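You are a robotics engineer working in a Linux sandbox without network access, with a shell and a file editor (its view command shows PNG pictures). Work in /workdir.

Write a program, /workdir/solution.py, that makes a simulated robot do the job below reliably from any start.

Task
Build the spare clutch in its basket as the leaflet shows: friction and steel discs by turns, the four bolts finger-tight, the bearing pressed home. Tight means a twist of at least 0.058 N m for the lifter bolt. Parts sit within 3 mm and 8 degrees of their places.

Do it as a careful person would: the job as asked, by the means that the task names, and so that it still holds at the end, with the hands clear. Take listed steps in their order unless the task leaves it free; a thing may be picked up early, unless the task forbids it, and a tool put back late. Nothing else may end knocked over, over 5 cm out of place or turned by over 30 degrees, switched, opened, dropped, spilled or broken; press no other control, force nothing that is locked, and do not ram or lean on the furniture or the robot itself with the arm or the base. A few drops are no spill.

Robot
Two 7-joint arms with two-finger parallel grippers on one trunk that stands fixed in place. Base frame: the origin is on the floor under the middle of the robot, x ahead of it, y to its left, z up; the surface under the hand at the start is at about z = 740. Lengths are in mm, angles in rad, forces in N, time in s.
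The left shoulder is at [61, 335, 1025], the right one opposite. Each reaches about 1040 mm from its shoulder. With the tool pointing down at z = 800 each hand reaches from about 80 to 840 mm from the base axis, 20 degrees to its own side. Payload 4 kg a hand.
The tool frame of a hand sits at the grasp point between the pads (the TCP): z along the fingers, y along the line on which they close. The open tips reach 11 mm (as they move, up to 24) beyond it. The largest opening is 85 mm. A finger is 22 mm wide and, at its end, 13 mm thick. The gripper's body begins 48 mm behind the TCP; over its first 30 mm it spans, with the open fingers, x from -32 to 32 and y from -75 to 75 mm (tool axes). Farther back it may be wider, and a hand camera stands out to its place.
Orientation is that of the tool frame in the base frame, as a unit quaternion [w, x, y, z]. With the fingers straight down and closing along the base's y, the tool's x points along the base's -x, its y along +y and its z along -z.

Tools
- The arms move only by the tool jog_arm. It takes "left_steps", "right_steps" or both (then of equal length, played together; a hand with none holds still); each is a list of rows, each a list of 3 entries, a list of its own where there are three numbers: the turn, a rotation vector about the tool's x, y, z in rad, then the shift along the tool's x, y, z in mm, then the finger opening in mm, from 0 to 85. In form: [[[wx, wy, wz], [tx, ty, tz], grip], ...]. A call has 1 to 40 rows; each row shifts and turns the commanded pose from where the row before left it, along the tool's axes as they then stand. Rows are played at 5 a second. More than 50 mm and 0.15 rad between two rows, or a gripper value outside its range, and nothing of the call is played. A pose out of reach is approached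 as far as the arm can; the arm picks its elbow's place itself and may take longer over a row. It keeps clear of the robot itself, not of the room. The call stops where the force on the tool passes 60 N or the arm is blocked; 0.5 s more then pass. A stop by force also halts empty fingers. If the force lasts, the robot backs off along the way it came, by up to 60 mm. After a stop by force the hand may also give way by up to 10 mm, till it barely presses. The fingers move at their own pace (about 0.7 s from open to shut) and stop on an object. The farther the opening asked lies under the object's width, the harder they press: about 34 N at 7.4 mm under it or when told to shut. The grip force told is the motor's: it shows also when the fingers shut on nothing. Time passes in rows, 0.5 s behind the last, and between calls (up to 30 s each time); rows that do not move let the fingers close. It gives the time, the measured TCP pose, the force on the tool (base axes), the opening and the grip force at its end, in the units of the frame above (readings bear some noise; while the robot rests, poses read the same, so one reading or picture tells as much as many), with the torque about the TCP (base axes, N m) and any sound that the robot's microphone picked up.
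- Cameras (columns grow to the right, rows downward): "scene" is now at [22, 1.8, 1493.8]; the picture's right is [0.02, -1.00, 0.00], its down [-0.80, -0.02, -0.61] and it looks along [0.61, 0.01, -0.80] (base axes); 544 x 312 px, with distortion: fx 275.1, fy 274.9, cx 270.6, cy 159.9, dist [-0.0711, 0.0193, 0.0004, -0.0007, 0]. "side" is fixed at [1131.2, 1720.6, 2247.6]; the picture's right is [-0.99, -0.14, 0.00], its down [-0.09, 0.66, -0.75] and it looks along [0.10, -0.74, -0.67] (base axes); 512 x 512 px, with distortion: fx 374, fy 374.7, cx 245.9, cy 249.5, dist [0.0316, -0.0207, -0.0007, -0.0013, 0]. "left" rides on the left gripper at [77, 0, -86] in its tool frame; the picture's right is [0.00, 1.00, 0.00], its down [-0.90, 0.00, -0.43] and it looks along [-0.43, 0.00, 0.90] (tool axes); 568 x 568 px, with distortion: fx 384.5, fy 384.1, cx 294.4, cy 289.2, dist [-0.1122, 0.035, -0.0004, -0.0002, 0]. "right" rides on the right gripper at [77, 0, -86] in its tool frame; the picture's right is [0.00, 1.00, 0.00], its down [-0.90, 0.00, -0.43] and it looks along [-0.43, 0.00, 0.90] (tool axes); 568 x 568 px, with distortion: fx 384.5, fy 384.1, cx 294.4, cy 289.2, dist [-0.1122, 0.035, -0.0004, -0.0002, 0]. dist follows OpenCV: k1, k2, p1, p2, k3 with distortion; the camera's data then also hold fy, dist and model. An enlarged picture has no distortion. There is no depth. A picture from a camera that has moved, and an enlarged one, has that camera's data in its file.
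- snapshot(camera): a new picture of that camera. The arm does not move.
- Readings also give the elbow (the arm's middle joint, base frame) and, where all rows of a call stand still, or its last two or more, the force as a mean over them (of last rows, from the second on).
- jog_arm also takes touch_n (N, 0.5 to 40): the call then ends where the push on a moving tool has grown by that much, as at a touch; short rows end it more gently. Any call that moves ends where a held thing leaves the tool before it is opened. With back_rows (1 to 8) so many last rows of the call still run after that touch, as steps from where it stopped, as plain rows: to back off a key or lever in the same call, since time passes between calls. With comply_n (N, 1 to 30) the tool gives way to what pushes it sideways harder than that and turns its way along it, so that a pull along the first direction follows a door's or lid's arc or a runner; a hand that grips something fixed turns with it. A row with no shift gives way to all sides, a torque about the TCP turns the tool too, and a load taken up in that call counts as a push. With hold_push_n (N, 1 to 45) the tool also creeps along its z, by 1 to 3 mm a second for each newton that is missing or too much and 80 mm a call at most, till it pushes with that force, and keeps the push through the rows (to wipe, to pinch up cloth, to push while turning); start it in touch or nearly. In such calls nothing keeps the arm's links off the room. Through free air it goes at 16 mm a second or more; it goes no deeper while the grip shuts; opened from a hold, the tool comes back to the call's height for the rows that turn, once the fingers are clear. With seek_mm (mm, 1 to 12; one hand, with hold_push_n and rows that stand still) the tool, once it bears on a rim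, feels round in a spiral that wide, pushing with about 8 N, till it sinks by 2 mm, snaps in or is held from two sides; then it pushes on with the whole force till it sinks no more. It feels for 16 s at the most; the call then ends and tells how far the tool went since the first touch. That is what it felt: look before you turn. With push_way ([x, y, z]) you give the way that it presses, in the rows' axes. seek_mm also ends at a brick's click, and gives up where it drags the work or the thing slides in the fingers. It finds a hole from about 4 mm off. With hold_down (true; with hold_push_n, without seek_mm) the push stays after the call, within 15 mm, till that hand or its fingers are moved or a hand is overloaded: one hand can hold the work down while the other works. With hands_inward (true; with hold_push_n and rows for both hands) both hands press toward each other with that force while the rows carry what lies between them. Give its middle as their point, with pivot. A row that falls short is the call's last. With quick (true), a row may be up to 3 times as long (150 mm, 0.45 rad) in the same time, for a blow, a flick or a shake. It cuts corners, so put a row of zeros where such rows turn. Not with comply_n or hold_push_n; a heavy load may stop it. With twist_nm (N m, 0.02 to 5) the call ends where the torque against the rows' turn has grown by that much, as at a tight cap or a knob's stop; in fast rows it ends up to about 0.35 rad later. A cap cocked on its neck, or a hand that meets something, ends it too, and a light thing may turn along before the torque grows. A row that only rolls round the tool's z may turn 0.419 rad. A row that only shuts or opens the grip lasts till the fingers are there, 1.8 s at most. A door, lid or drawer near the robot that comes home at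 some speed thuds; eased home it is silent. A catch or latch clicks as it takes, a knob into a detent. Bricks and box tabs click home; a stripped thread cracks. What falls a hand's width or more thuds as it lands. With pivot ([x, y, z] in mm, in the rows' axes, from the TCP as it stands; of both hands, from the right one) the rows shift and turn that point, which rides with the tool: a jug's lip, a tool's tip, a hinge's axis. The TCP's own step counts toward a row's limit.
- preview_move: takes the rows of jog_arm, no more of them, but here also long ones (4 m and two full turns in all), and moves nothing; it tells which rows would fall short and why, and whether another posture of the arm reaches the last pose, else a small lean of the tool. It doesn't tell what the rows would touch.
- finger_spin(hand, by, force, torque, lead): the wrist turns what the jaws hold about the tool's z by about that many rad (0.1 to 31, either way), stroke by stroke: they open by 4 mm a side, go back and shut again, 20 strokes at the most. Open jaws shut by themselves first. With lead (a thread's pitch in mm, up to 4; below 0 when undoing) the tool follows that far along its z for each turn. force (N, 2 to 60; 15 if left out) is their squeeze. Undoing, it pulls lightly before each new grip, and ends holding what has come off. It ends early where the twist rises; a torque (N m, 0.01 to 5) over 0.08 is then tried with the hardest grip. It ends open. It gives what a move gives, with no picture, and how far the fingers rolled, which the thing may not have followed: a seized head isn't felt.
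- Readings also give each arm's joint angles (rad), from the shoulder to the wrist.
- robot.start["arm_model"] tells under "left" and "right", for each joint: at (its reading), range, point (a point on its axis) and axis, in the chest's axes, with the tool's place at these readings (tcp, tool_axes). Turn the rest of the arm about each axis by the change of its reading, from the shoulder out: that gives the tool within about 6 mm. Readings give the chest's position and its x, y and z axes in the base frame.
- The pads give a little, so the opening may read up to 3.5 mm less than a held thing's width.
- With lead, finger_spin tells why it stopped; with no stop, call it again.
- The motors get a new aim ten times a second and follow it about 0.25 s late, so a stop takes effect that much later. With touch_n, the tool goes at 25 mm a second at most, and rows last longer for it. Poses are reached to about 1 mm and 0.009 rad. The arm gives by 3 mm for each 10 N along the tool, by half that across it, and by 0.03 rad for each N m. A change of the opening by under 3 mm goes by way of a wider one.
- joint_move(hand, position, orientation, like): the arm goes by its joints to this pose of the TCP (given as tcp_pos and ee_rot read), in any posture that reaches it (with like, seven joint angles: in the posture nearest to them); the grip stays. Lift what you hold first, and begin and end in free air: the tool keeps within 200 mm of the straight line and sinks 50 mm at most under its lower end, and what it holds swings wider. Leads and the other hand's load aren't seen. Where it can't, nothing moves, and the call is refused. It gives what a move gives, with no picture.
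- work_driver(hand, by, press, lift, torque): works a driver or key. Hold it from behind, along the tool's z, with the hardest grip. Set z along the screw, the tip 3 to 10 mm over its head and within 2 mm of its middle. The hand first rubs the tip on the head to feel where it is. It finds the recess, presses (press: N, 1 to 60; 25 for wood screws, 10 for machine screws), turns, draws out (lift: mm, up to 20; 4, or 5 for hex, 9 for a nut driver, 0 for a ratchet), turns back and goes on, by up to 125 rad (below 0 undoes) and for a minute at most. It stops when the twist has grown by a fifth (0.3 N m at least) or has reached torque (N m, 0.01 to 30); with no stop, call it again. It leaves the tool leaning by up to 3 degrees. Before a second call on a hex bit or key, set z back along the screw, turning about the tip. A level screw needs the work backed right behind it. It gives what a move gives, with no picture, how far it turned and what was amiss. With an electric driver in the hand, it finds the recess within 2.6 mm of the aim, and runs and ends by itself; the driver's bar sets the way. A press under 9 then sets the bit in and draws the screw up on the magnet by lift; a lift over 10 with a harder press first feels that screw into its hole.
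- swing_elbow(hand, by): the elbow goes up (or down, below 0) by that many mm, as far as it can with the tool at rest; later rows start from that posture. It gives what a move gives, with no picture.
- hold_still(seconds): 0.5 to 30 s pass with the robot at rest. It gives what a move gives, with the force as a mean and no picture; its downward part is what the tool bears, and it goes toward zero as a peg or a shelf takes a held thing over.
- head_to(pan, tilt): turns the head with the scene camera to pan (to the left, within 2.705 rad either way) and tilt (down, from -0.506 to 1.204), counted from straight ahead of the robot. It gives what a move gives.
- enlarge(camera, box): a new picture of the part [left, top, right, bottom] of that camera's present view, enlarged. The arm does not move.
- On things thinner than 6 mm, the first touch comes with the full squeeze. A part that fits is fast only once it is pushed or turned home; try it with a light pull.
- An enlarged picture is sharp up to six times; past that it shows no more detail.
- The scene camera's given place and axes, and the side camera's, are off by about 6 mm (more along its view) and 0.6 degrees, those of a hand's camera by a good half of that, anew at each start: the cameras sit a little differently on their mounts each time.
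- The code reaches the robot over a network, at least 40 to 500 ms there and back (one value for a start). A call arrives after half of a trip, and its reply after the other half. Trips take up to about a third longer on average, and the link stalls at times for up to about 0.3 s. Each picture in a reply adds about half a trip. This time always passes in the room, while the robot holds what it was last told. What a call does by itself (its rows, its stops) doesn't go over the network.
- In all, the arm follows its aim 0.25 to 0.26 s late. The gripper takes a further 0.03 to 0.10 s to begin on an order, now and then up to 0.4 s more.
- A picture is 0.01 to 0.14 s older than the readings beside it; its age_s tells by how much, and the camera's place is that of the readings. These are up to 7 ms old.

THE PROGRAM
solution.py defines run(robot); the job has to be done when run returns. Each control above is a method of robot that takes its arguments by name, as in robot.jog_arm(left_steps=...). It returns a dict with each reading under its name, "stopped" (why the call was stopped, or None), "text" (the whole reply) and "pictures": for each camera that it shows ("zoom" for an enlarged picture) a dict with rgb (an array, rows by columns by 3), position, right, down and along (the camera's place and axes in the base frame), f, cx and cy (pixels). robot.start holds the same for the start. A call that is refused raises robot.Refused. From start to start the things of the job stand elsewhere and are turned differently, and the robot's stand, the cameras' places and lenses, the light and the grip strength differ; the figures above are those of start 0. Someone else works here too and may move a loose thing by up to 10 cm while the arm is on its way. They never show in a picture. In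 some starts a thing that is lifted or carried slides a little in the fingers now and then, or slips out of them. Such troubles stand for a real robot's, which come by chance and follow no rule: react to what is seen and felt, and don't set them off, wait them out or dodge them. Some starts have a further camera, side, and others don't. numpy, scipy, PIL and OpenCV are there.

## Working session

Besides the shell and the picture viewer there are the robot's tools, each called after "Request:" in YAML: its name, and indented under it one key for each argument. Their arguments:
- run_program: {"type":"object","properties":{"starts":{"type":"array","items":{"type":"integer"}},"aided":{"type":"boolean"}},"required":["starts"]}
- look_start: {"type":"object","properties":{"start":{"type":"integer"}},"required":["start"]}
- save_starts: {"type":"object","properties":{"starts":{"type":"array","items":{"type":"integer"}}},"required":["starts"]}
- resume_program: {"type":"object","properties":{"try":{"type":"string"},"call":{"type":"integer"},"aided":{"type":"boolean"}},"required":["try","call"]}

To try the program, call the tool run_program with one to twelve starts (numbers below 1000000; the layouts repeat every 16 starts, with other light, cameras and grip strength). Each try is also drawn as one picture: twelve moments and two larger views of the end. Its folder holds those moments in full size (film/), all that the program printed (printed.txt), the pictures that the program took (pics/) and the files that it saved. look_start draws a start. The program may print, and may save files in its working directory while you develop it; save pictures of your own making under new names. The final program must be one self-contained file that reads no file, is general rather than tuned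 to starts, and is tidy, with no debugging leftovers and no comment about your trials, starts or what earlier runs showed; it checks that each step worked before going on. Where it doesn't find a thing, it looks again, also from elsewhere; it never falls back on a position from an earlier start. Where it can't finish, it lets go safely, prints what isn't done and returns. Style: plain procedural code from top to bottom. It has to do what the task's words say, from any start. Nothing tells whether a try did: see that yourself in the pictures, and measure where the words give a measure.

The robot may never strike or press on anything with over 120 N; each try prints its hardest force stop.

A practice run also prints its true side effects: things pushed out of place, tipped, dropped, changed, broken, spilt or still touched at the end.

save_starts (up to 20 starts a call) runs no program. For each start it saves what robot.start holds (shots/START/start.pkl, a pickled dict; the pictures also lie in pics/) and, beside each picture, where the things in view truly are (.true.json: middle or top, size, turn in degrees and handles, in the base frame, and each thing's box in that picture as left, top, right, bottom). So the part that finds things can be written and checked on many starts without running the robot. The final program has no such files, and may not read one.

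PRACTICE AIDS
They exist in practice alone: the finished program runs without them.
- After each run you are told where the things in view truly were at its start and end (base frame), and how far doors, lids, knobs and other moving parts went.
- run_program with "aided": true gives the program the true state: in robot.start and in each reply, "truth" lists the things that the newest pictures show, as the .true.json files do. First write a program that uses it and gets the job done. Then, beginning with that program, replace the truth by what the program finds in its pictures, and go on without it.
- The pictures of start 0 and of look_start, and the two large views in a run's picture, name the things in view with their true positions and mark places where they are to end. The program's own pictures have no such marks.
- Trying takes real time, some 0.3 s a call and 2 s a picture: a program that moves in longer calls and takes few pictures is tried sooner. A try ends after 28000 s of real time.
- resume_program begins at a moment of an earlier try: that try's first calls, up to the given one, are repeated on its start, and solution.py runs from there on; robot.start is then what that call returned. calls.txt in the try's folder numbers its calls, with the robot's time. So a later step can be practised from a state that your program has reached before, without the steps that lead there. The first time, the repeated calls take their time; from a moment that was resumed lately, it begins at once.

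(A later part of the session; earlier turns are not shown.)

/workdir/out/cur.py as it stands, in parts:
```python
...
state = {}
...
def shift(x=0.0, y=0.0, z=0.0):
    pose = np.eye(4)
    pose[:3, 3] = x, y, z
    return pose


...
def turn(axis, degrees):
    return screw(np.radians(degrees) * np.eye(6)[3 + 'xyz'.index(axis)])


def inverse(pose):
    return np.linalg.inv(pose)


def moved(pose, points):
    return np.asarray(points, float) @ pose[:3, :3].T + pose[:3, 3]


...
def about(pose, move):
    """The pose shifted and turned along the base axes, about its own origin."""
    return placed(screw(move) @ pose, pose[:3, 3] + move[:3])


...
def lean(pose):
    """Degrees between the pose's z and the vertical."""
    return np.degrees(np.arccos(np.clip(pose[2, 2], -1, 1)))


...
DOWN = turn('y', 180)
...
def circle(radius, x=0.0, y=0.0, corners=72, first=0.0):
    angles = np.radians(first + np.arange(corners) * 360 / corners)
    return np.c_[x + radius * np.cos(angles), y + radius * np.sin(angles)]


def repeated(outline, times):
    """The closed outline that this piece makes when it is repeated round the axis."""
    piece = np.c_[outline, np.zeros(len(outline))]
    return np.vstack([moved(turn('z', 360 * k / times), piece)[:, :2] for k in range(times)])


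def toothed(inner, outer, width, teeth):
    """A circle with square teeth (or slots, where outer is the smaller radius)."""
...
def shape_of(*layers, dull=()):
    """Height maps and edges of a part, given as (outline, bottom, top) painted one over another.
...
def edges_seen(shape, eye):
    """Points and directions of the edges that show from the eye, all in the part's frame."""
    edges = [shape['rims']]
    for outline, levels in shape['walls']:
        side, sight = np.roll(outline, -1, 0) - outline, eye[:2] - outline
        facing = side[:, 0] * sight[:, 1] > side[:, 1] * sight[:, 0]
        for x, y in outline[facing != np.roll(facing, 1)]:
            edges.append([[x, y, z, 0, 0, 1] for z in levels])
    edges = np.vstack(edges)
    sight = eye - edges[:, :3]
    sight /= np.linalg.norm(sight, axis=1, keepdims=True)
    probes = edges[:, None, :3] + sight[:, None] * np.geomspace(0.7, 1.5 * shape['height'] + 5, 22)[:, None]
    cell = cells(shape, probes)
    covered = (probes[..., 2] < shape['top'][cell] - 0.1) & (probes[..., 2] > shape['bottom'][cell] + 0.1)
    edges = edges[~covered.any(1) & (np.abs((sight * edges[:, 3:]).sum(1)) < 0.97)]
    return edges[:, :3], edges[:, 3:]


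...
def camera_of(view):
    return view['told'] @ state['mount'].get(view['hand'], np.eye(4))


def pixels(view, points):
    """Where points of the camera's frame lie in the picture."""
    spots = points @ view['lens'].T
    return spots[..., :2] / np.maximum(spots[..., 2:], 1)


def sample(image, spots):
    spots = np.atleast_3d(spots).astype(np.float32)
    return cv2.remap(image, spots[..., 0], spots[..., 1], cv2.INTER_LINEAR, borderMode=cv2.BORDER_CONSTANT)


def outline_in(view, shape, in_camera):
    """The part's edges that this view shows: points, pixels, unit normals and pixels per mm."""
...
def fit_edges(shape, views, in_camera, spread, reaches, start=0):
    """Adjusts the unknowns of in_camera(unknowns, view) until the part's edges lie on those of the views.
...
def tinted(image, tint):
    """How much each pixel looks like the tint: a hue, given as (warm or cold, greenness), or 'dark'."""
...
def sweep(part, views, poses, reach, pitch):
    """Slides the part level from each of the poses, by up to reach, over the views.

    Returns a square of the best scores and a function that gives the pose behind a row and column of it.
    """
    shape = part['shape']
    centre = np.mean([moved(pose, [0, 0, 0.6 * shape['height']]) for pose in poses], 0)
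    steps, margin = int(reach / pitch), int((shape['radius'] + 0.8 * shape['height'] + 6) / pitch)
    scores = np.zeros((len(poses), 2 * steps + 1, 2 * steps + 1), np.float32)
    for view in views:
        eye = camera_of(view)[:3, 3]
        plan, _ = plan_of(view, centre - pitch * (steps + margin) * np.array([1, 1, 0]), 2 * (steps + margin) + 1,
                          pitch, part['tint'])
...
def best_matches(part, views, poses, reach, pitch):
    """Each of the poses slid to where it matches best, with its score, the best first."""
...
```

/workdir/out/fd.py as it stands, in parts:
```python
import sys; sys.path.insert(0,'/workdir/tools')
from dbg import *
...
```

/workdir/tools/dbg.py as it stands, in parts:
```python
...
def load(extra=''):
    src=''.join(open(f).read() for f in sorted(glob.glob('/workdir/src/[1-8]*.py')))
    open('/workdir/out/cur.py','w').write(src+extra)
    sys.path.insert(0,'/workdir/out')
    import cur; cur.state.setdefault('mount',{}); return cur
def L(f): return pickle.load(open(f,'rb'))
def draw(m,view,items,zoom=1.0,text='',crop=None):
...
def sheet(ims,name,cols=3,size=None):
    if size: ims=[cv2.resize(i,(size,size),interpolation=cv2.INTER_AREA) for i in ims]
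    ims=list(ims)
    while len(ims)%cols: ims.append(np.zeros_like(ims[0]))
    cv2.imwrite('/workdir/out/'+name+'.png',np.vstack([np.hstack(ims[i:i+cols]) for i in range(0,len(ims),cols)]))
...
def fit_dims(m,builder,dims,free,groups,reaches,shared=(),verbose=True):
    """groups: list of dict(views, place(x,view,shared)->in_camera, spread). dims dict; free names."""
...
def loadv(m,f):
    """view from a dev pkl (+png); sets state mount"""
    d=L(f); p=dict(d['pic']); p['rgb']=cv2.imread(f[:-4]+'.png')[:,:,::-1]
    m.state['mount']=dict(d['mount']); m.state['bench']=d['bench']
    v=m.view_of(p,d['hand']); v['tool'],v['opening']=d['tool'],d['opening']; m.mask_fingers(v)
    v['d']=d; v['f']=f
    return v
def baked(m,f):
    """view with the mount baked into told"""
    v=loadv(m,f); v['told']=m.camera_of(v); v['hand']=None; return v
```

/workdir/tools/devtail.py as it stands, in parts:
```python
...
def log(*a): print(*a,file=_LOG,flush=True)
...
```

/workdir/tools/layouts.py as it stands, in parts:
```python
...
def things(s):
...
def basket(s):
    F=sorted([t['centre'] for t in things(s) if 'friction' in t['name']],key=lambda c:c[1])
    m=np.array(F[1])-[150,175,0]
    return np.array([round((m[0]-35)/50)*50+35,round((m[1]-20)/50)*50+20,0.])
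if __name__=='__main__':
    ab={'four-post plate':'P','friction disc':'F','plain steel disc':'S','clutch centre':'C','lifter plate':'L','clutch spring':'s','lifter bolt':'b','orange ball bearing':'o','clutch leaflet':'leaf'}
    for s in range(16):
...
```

View /workdir/out/a.png

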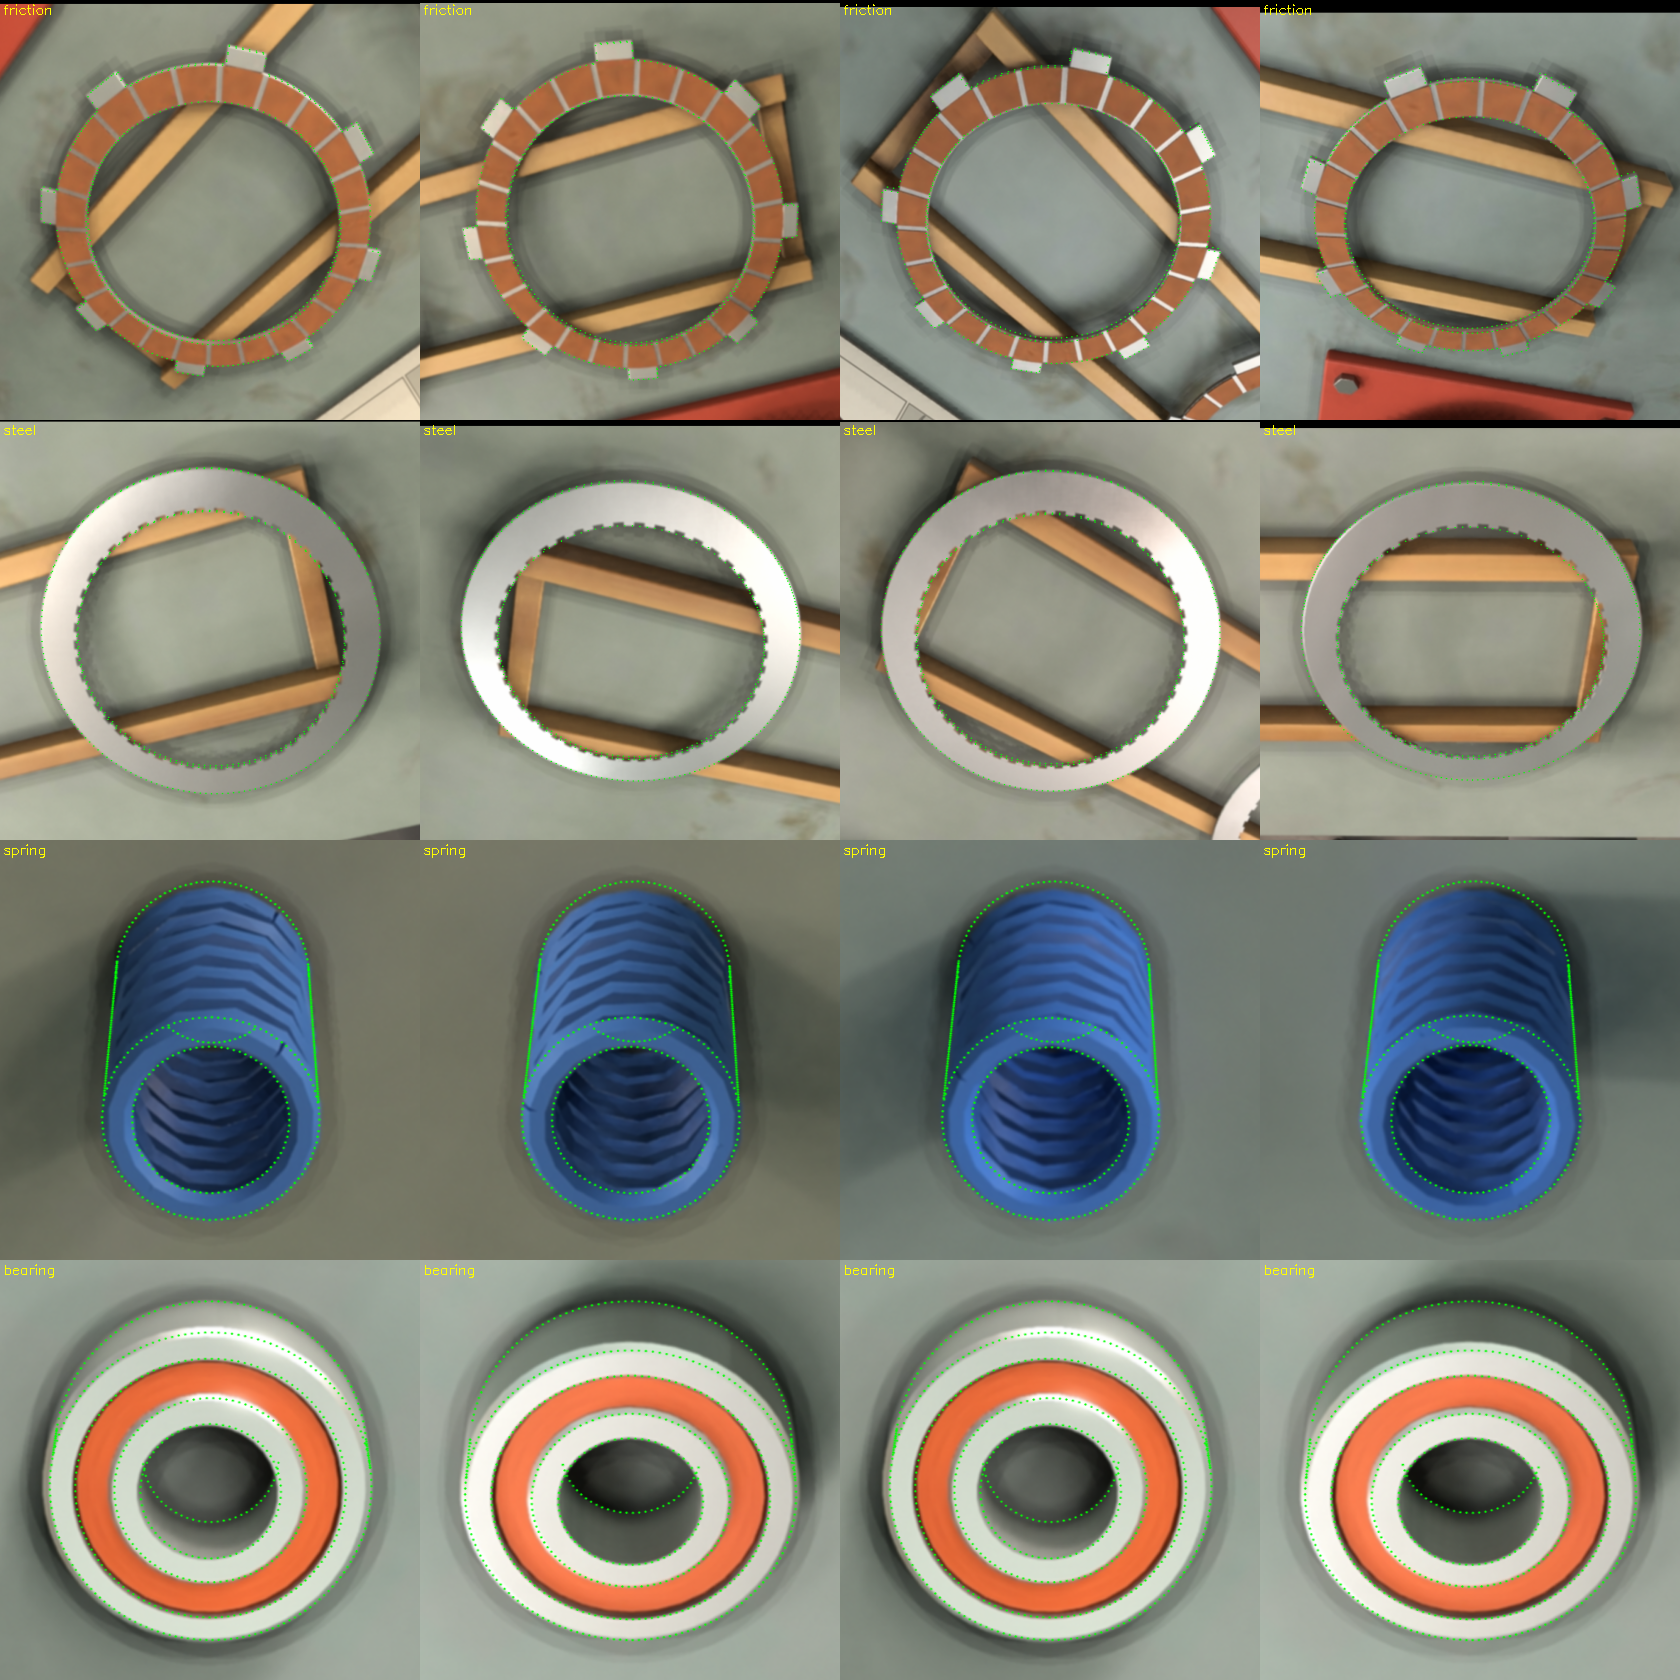

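```bash
cd /workdir && cat > out/ortho.py <<'E'
import sys; sys.path.insert(0,'/workdir/tools')
from dbg import *
m=load()
from cur import *
def ortho(s,z):
    acc=np.zeros((640,1100,3),np.float32); best=np.full((640,1100),1e9)
    X,Y=np.meshgrid(np.arange(640)*-1+480.,np.arange(1100)*-1+500.,indexing='ij')
    for f in sorted(glob.glob('/workdir/runs/014_start%d/v*.pkl'%s)):
        if L(f)['tag']!='survey': continue
        v=baked(m,f); b=v['d']['bench']; b=shift(*b[:3,3])
        P=moved(b,np.stack([X,Y,0*X+z],-1)); uv=pixels(v,moved(inverse(v['told']),P))
        im=sample(v['image'],uv)-25; ok=sample(v['clear'],uv)>0.99; d=np.linalg.norm(uv-284,axis=2)
        t=ok&(d<best); acc[t]=im[t]; best[t]=d[t]
    im=np.ascontiguousarray(np.clip(acc,0,255).astype(np.uint8)[:,:,::-1])
    for x in range(-150,481,50): cv2.line(im,(0,480-x),(1100,480-x),(255,255,0),1) if x%100==0 else 0; cv2.putText(im,str(x),(0,480-x),0,0.35,(0,255,255))
    for y in range(-600,501,50): cv2.line(im,(500-y,0),(500-y,640),(255,255,0),1) if y%100==0 else 0; cv2.putText(im,str(y),(500-y,635),0,0.35,(0,255,255))
    return im
sheet([ortho(int(s),float(sys.argv[1])) for s in sys.argv[2:]],'a',1)
E
python out/ortho.py 0 1 12; python - <<'E'
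import sys; sys.path.insert(0,'/workdir/tools')
from layouts import *
from dbg import *
for r in sorted(glob.glob('/workdir/runs/014_start*')):
    s=int(r.split('start')[1]); seen=set()
    for f in glob.glob(r+'/v*.pkl'):
        for t in L(f)['truth'] or []:
            if 'leaf' in t['name'] or 'bear' in t['name']: seen.add(str((t['name'],(np.array(t['centre'])-basket(s)).tolist(),t['size'],t['yaw'],t['tilt'])))
    print(s,seen)
E
```

```text
0 set()
1 set()
10 {"('orange ball bearing', [83.0, -308.0, 744.0], [28.0, 28.0, 8.0], -67.0, 0)"}
12 set()
13 set()
14 set()
15 set()
2 set()
3 set()
5 set()
6 set()
8 set()
```

View /workdir/out/a.png

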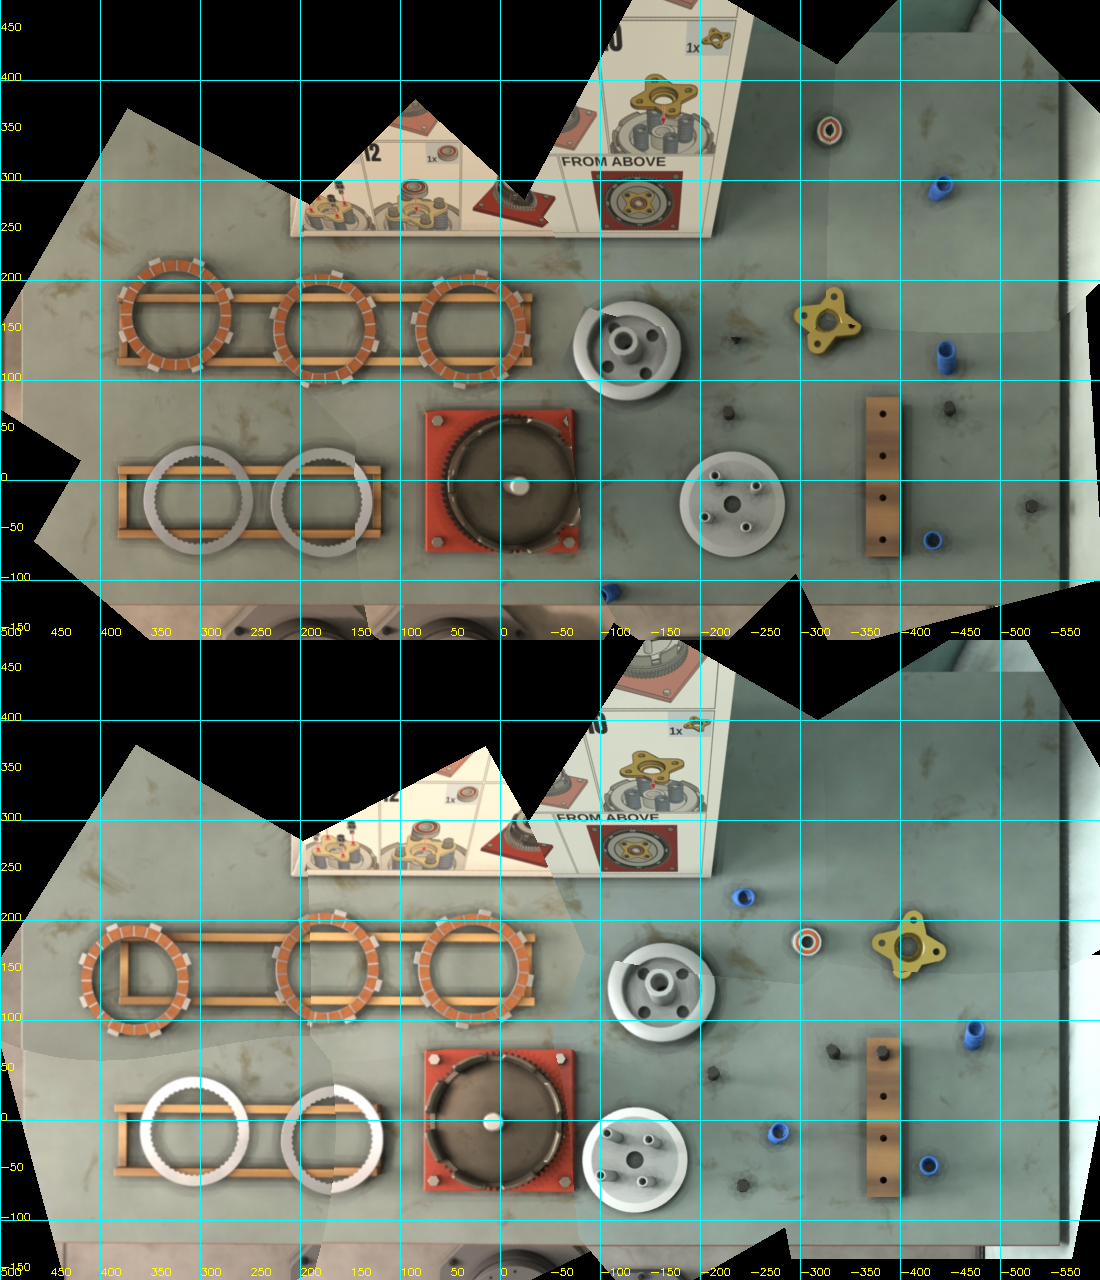

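```bash
cd /workdir && cat > out/furn.py <<'E'
import sys; sys.path.insert(0,'/workdir/tools')
from dbg import *
m=load()
from cur import *
from layouts import things,basket
for s in (12,14,15):
    print(s,[(np.array(t['centre'])-basket(s),t['foot_top_z'],t['tilt']) for t in things(s) if 'bolt' in t['name'] and abs(t['centre'][1]-basket(s)[1]+385)<35])
def rect(a,b): return np.array([[a,-b],[a,b],[-a,b],[-a,-b]])
def fitit(name,build,dims,free,cx,cy,hand):
    groups=[]
    for s in (0,1,3,6,12,14):
        vs=[]
        for f in sorted(glob.glob('/workdir/runs/014_start%d/v*.pkl'%s)):
            d=L(f)
            if d['tag']=='cal' or d['hand']!=hand: continue
            v=baked(m,f); b=shift(*d['bench'][:3,3]); T=b@shift(cx,cy)
            if len(outline_in(v,build(**dims),inverse(v['told'])@T)[0])>40: vs.append(v)
        groups.append(dict(views=vs[:7],place=lambda x,v,xs,T=T: inverse(v['told'])@about(T,np.r_[x,0,0,0,0]),spread=np.array([3.,3.]),T=T))
    print(name,[len(g['views']) for g in groups]); d,X,xs,sd=fit_dims(m,build,dims,free,groups,(3,3,2,2,1.5,1,1)); print(np.array(X)+[cx,cy])
    return [draw(m,v,[(build(**d),about(groups[0]['T'],np.r_[X[0],0,0,0,0]))],1.0,name) for v in groups[0]['views'][:3]]
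ims=fitit('block',lambda a,b,h:shape_of((rect(a,b),0,h)),dict(a=78,b=17,h=9),['a','b','h'],5,-383,'right')
ims+=fitit('steel',lambda a,b,c,d,h:shape_of((rect(a,b),0,h),(rect(c,d),0,0)),dict(a=34,b=128,c=26,d=120,h=12),['a','b','c','d'],-20,250,'left')
ims+=fitit('fr',lambda a,b,c,d,h:shape_of((rect(a,b),0,h),(rect(c,d),0,0)),dict(a=34,b=203,c=26,d=195,h=12),['a','b','c','d'],150,175,'left')
sheet(ims,'a',3,500)
E
python out/furn.py
```

```text
12 [(array([  60., -385.,  757.]), [746.0, 767.0], 0)]
14 [(array([ -30., -357.,  751.]), [740.0, 761.0], 0), (array([  20., -385.,  757.]), [746.0, 767.0], 0), (array([ 206., -413.,  751.]), [740.0, 761.0], 0)]
15 [(array([  65., -404.,  756.]), [745.0, 768.0], 4)]
block [2, 4, 2, 2, 5, 6]
a=80.45(0.17) b=16.46(0.04) h=6.52(0.28) support [0.15 0.41 0.87]
[[   2.21 -383.82]
 [   4.49 -383.44]
 [   4.16 -383.95]
 [   2.85 -385.75]
 [   4.05 -383.82]
 [   4.68 -384.03]]
steel [7, 7, 7, 7, 7, 7]
a=34.71(0.02) b=129.70(0.08) c=27.02(0.02) d=121.93(0.06) support [0.24 0.58 0.84]
[[-19.96 249.11]
 [-20.03 249.37]
 [-19.79 250.46]
 [-20.11 249.31]
 [-19.31 249.21]
 [-19.89 248.51]]
fr [7, 7, 7, 7, 7, 7]
a=34.75(0.02) b=203.33(0.07) c=27.04(0.02) d=195.61(0.10) support [0.21 0.62 0.7 ]
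[[149.39 175.78]
 [149.81 174.38]
 [150.01 173.51]
 [149.4  173.72]
 [150.02 175.57]
 [149.59 175.41]]
```

View /workdir/out/a.png

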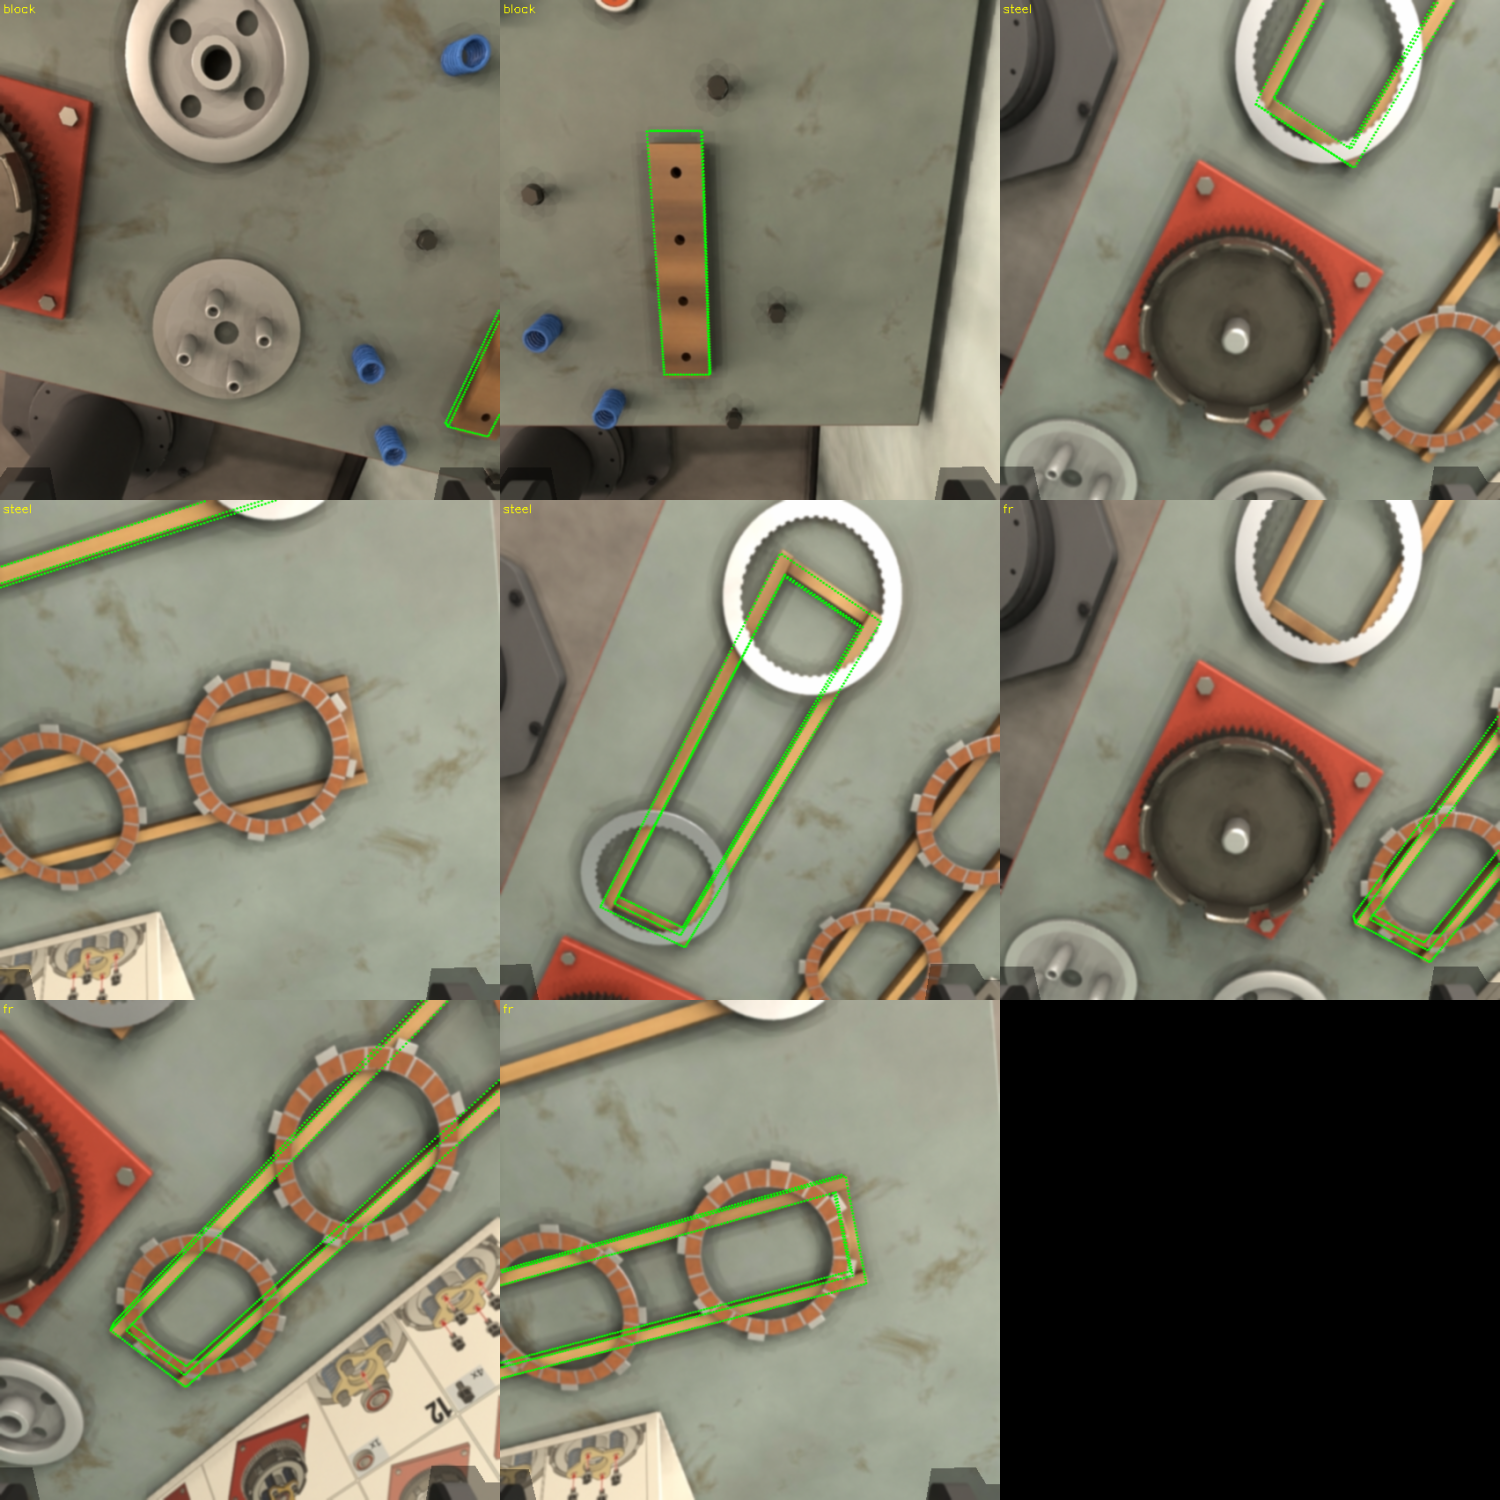

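```bash
cd /workdir && python - <<'E'
import re
p='src/20_shapes.py'; s=open(p).read()
s=s.replace("""    probes = edges[:, None, :3] + sight[:, None] * np.geomspace(0.7, 1.5 * shape['height'] + 5, 22)[:, None]
""","""    depth = np.where(sight[:, 2] > 0, shape['height'] - edges[:, 2], edges[:, 2])
    length = np.clip(depth / (np.abs(sight[:, 2]) + 1e-6), 1, 2 * shape['radius'] + shape['height'])
    probes = edges[:, None, :3] + sight[:, None] * np.linspace(0.7, length, 22).T[..., None]
""")
open(p,'w').write(s)
p='src/30_vision.py'; s=open(p).read()
s=s.replace("""    Returns a square of the best scores and a function that gives the pose behind a row and column of it.
""","""    Returns a square of scores for each pose, and the shift that belongs to each of its rows and columns.
""")
open(p,'w').write(s)
E
cat > src/25_parts.py <<'E'


# ---------------------------------------------------------------- the parts

def ring(radii, levels, corners=36):
    return np.vstack([np.c_[circle(radius, corners=corners), np.full(corners, level)]
                      for radius in radii for level in levels])


def resting(middle, period, step, *ways):
    """Poses of a part at rest, for ways given as (height of its middle, lean, degrees between headings)."""
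    return [shift(z=height) @ turn('z', toward) @ turn('y', slope) @ turn('z', yaw) @ shift(z=-middle)
            for height, slope, between in ways for toward in range(0, 360, between) for yaw in range(0, period, step)]


def grips(width, opening, release, tips, tilts, slides=(0,), rises=(0,), climb=0, cost=0):
    """Ways to hold a part: the fingertips' middle at one of the poses in tips, the hand tilted about the line
    on which it closes, slid along the pads or raised a little.  With tilt, the fingertips climb up the part.
    """
    return [dict(width=width, opening=opening, release=release,
                 cost=cost + 0.25 * abs(tilt) + 0.8 * abs(slide) + 2 * rise,
                 tips=tip @ shift(z=rise + climb * np.tan(np.radians(abs(tilt)))) @ DOWN @ turn('y', tilt) @ shift(slide))
            for tip in tips for tilt in sorted({*tilts, *(-np.array(tilts))}) for slide in slides for rise in rises]


def at_posts(radius, bottom, top):
    return [(circle(radius, x, y, 24), bottom, top) for x, y in POSTS]


POSTS = circle(27, corners=4, first=45)
TILTS, SLIDES = (0, 12, 24, 36, 48), (0, -3.5, 3.5, -7, 7)
RED, ORANGE, SEAL, GOLD, BLUE = (1, -0.27), (1, -0.02), (1, -0.17), (1, 0.34), (-1, 0.0)
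BASE = np.array([[70, -75], [70, 75], [-70, 75], [-70, -75]])
LOBE = np.vstack([[[21, 0]], circle(9.45, *POSTS[0], corners=24, first=-22.5)[:10]])
POST_LAYERS = at_posts(5.5, 0, 40) + at_posts(3, 0, 25)
CENTRE_LAYERS = [(circle(52), 11, 13.7), (circle(39.1), 0, 4), (circle(13.2), 0, 24), (circle(8.6), 0, 0)]
ON_RACK = (13, 0, 360), (1, 0, 360), (8, 9, 45)

# Each part has: its shape; a tint and the points that show it; the poses in which it may lie; the tubes
# (x, y, inner, outer, bottom, top) that fill it; its grips, which repeat every `period` degrees; the height of
# its seat; the height at which it enters; and how far above its seat it may be let go.
BASKET = dict(
    tint=RED, paint=np.array([[x, y, 6] for x in range(-66, 67, 6) for y in range(-72, 73, 6) if np.hypot(x, y) > 72]),
    shape=shape_of((BASE, 0, 6), (circle(66), 0, 30), (circle(60), 0, 60), (circle(52), 0, 38),
                   (circle(8.25), 0, 57.5), (circle(6.7), 0, 59.5),
                   *[(circle(5.7, x, y, 6, 30), 0, 10.7) for x in (-59, 59) for y in (-64, 64)], dull=(1, 2, 3)),
    tubes=[(0, 0, 0, 67, 0, 38), (0, 0, 54, 60, 0, 60), (0, 0, 0, 8.3, 0, 60)])
PLATE = dict(
    name='four-post plate', shape=shape_of((circle(52), 0, 5), (circle(8.6), 0, 0), *POST_LAYERS),
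    tint=None, paint=ring([48], [5]), lies=resting(20, 90, 6, (20, 0, 360)),
    tubes=[(0, 0, 0, 52, 0, 5)] + [(x, y, 0, 5.5, 0, 40) for x, y in POSTS],
    period=90, grips=grips(65, 78, 72, [shift(z=22) @ turn('z', 45)], TILTS[:3]), entry=60, drop=0)
FRICTION = dict(
    name='friction disc', shape=shape_of((toothed(53, 58, 11, 8), 0, 3), (circle(43.1), 0, 0)),
    tint=ORANGE, paint=ring([46, 50], [3]), lies=resting(1.5, 45, 9, *ON_RACK), tubes=[(0, 0, 43, 58, 0, 3)],
    period=45, grips=grips(15, 27, 23, [shift(0, side * 49.8, -1) for side in (-1, 1)], (0, 6, 12), rises=(0, 1.3)),
    entry=60, drop=22)
STEEL = dict(
    name='steel disc', shape=shape_of((circle(52.9), 0, 1.6), (circle(42), 0, 0)),
    tint=None, paint=ring([48], [1.6]), lies=resting(0.8, 15, 15, *ON_RACK), tubes=[(0, 0, 42, 53, 0, 1.6)],
    period=15, grips=grips(11, 23, 19, [shift(0, side * 46.8, -1.4) for side in (-1, 1)], (0, 6, 12), rises=(0, 1.4)),
    entry=60, drop=20)
CENTRE = dict(
    name='clutch centre', shape=shape_of(*CENTRE_LAYERS, *at_posts(6.25, 0, 0)),
    tint=None, paint=ring([46], [14]), lies=resting(12, 90, 6, (12, 0, 360)),
    tubes=[(0, 0, 39, 52, 0, 14), (0, 0, 0, 13.2, 0, 24)],
    period=90, grips=grips(26.5, 42, 34, [shift(z=12)], TILTS[:3], SLIDES), entry=78, drop=3)
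SPRING = dict(
    name='spring', shape=shape_of((circle(8.85, corners=36), 0, 32), (circle(6.4, corners=36), 0, 0)),
    tint=BLUE, paint=ring([7.5], [4, 12, 20, 28], 12), lies=resting(16, 15, 15, (16, 0, 360), (9, 90, 15)),
    tubes=[(0, 0, 0, 9, 0, 32)],
    period=15, grips=grips(17.5, 32, 24, [shift(z=22)], TILTS, SLIDES, (0, 3)), entry=78, drop=14)
LIFTER = dict(
    name='lifter plate', shape=shape_of((repeated(LOBE, 4), 5, 9), (circle(14.9), 0, 3), (circle(10), 0, 0), *at_posts(3.45, 0, 0)),
    tint=GOLD, paint=np.vstack([ring([18], [9], 16), ring([33], [9], 8)[1::2]]), lies=resting(4.5, 90, 6, (4.5, 0, 360)),
    tubes=[(0, 0, 0, 22, 0, 9)] + [(x, y, 0, 9.5, 5, 9) for x, y in POSTS],
    period=90, grips=grips(51.3, 66, 60, [shift(z=3)], (0, 6, 12))
    + grips(72, 84, 80, [shift(z=4) @ turn('z', 45)], TILTS[:4], SLIDES, climb=1.5, cost=6), entry=80, drop=1)
BOLT = dict(
    name='bolt', shape=shape_of((circle(6.4, corners=36), 11.6, 13.1), (circle(5.65, corners=6), 11.6, 21.3),
                                (circle(2.95, corners=24), 0, 21.3)),
    tint='dark', paint=ring([3.5], [13, 16, 19], 8),
    lies=resting(13, 60, 15, (13, 0, 360), (19, 0, 360)) + resting(13, 60, 30, (12, 25, 45), (6.4, 97, 15)),
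    tubes=[(0, 0, 0, 6.4, 0, 13.1), (0, 0, 0, 5.7, 0, 21.3)],
    period=60, grips=grips(10, 24, 18, [shift(z=13.8)], TILTS, SLIDES, (0, 2.5), climb=3.5), entry=83, drop=3)
BEARING = dict(
    name='bearing', shape=shape_of((circle(13.8), 0, 8), (circle(11.5), 0, 7.7), (circle(8.2), 0, 8), (circle(6), 0, 0)),
    tint=SEAL, paint=ring([9.8], [8], 24), lies=resting(4, 15, 15, (4, 0, 360)), tubes=[(0, 0, 0, 14, 0, 8)],
    period=15, grips=grips(27, 42, 34, [shift(z=2.5)], TILTS[:4], SLIDES, climb=2), entry=84, drop=1)
PARTS = CENTRE, PLATE, FRICTION, STEEL, LIFTER, SPRING, BEARING, BOLT
E
cat > src/55_find.py <<'E'


# ---------------------------------------------------------------- finding parts

FREE = 5, 5, 4, 0.12, 0.12, 0.2
UPRIGHT = 5, 5, 0.3, 0.003, 0.003, 0.2


def middle_of(part, pose):
    return moved(pose, [0, 0, part['shape']['height'] / 2])


def refine(part, pose, views, spread, first=2.5):
    """The pose adjusted, within about this spread, to the edges in the views, and how well they bear it out."""
    pivot = shift(z=part['shape']['height'] / 2)

    def adjusted(move):
        return about(pose @ pivot, move) @ inverse(pivot)

    reaches = np.geomspace(first, 0.35, 7)
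    move, support = fit_edges(part['shape'], views, lambda move, view: inverse(camera_of(view)) @ adjusted(move),
                              np.array(spread, float), reaches)
    return adjusted(move), support.min()


def likeness(part, pose, view):
    """How much of the part's tint shows where it should."""
    if part['tint'] is None:
        return 1.0
    spots = pixels(view, moved(inverse(camera_of(view)) @ pose, part['paint']))[None]
    clear = sample(view['clear'], spots)[0] > 0.99
    tint = tinted(np.log(view['image']) * view['clear'][..., None], part['tint']).astype(np.float32)
    return sample(tint, spots)[0][clear].mean() if clear.any() else 0.0


def closer(part, view, spot, reach):
    """The pose in which the part lies within reach of this spot on the table, and how well the view bears it out."""
    pitch = np.clip(part['shape']['radius'] / 30, 0.6, 1.5)
    matches = best_matches(part, [view], [spot @ lie for lie in part['lies']], reach, pitch)
    level = [pose for _, pose in matches if lean(pose) < 1][:2]
    fits = [refine(part, pose, [view], UPRIGHT) for pose in level]
    fits += [(pose, support - 0.05) for pose, support in
             (refine(part, pose, [view], FREE) for _, pose in matches[:4] if lean(pose) > 1)]
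    return max(fits, key=lambda fit: fit[1])
E
cat > out/det.py <<'E'
import sys,time; sys.path.insert(0,'/workdir/tools')
from dbg import *
m=load()
from cur import *
from layouts import things
NM={'four-post plate':PLATE,'friction disc':FRICTION,'plain steel disc':STEEL,'clutch centre':CENTRE,'lifter plate':LIFTER,'clutch spring':SPRING,'lifter bolt':BOLT,'orange ball bearing':BEARING}
def mask_leaflet(view):
    corners=moved(state['bench']@shift(243)@turn('y',29),[(x,y,z) for x in (0,5) for y in (-215,215) for z in (0,305)])
    c=moved(inverse(camera_of(view)),corners); pts=[]
    P=np.vstack([np.linspace(a,b,12) for a in c for b in c]); P=P[P[:,2]>20]
    if len(P): cv2.fillConvexPoly(view['clear'],cv2.convexHull(np.rint(pixels(view,P)).astype(np.int32)),0)
R=[]
for s in map(int,sys.argv[1:]):
    TT={(t['name'],tuple(t['centre'])):t for t in things(s)}
    fs=sorted(glob.glob('/workdir/runs/014_start%d/v*.pkl'%s))
    for f in fs:
        for t in L(f)['truth'] or []: TT[(t['name'],tuple(t['centre']))]=t
    for f in fs:
        if L(f)['tag']!='survey': continue
        v=loadv(m,f); mask_leaflet(v); t0=time.process_time()
        c=np.r_[v['d']['point'][:2],state['bench'][2,3]]
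        for part in PARTS:
            pitch=np.clip(part['shape']['radius']/12,1.5,2.5)
            sc,off=sweep(part,[v],[shift(*c)@l for l in part['lies']],190,pitch); best=sc.max(0)
            k=int(part['shape']['radius']/pitch)*2+1
            pk=np.argwhere(best==cv2.dilate(best,np.ones((k,k)))); pk=sorted(pk,key=lambda p:-best[tuple(p)])[:7 if part is BOLT or part is SPRING else 3]
            for r,cc in pk:
                if best[r,cc]<0.12: continue
                pose,sup=closer(part,v,shift(*c)@shift(off[cc],off[r]),14)
                mid=middle_of(part,pose); near=min([t for t in TT.values() if t['name'] in NM],key=lambda t:np.hypot(*(t['centre'][:2]-mid[:2])))
                d=np.hypot(*(near['centre'][:2]-mid[:2]))
                n=len(outline_in(v,part['shape'],inverse(camera_of(v))@pose)[0])/len(edges_seen(part['shape'],moved(inverse(pose),camera_of(v)[:3,3]))[0])
                R.append(dict(s=s,f=f,part=part['name'],coarse=best[r,cc],sup=sup,like=likeness(part,pose,v),shown=n,d=d,near=NM[near['name']]['name'],lean=lean(pose),tl=near['tilt'],pose=pose,rel=mid-state['bench'][:3,3],dz=mid[2]-near['centre'][2]))
        print(f[-20:],'%.1f'%(time.process_time()-t0),flush=True)
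pickle.dump(R,open('/workdir/out/det_%s.pkl'%sys.argv[1],'wb'))
E
export OMP_NUM_THREADS=1 OPENBLAS_NUM_THREADS=1; (timeout 560 python out/det.py 0 1 2 3 5 > out/d0.txt 2>&1 &) ; sleep 2; timeout 560 python out/det.py 6 8 10 12 14 15 > out/d1.txt 2>&1; tail -n 8 out/d0.txt out/d1.txt
```

```text
==> out/d0.txt <==
/014_start2/v006.pkl 23.1
/014_start2/v007.pkl 23.6
/014_start2/v008.pkl 22.1
/014_start2/v009.pkl 19.7
/014_start2/v025.pkl 21.1
/014_start2/v026.pkl 22.2
/014_start2/v027.pkl 21.5
/014_start2/v028.pkl 18.8

==> out/d1.txt <==
014_start10/v006.pkl 23.1
014_start10/v007.pkl 24.7
014_start10/v008.pkl 24.0
014_start10/v009.pkl 22.4
014_start10/v025.pkl 21.0
014_start10/v026.pkl 22.7
014_start10/v027.pkl 22.4
014_start10/v028.pkl 21.2
```

```bash
cd /workdir && export OMP_NUM_THREADS=1 OPENBLAS_NUM_THREADS=1; (timeout 500 python out/det.py 6 8 > out/d0.txt 2>&1 &) ; sleep 2; timeout 500 python -m cProfile -o out/prof out/det.py 12 > out/d1.txt 2>&1; python - <<'E'
import pstats; pstats.Stats('/workdir/out/prof').sort_stats('cumtime').print_stats(22)
E
sleep 150; tail -n 2 out/d0.txt
```

```text
Mon Dec 21 09:41:46 2026    /workdir/out/prof

         9873739 function calls (9835496 primitive calls) in 189.577 seconds

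   Ordered by: cumulative time
   List reduced from 2522 to 22 due to restriction <22>

   ncalls  tottime  percall  cumtime  percall filename:lineno(function)
    512/1    0.012    0.000  189.579  189.579 {built-in method builtins.exec}
        1    0.095    0.095  189.579  189.579 out/det.py:1(<module>)
      242    0.055    0.000  141.000    0.583 /workdir/out/cur.py:771(closer)
      306    2.860    0.009  113.966    0.372 /workdir/out/cur.py:375(sweep)
     9295   75.391    0.008   75.391    0.008 {matchTemplate}
      242    0.145    0.001   71.869    0.297 /workdir/out/cur.py:406(best_matches)
      937    0.030    0.000   68.832    0.073 /workdir/out/cur.py:748(refine)
      937    3.569    0.004   68.372    0.073 /workdir/out/cur.py:322(fit_edges)
    16338   23.889    0.001   41.223    0.003 /workdir/out/cur.py:153(edges_seen)
      775    0.007    0.000   36.815    0.048 /workdir/out/cur.py:778(<genexpr>)
     6559    4.924    0.001   27.366    0.004 /workdir/out/cur.py:302(nearest_edges)
     6801    1.271    0.000   20.570    0.003 /workdir/out/cur.py:292(outline_in)
     6559    0.266    0.000   14.133    0.002 {built-in method builtins.sum}
    26236    6.389    0.000   13.867    0.001 /workdir/out/cur.py:307(<genexpr>)
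    72751    0.599    0.000   12.230    0.000 /workdir/out/cur.py:287(sample)
    45913    0.303    0.000   10.767    0.000 /workdir/out/cur.py:756(<lambda>)
    72751   10.445    0.000   10.445    0.000 {remap}
    46850    0.511    0.000    7.218    0.000 /workdir/out/cur.py:752(adjusted)
    16608    4.412    0.000    7.016    0.000 /workdir/out/cur.py:107(cells)
   109885    0.434    0.000    6.322    0.000 /workdir/out/cur.py:39(inverse)
   138882    5.795    0.000    5.795    0.000 {method 'reduce' of 'numpy.ufunc' objects}


/014_start8/v026.pkl 18.8
/014_start8/v027.pkl 18.4
```

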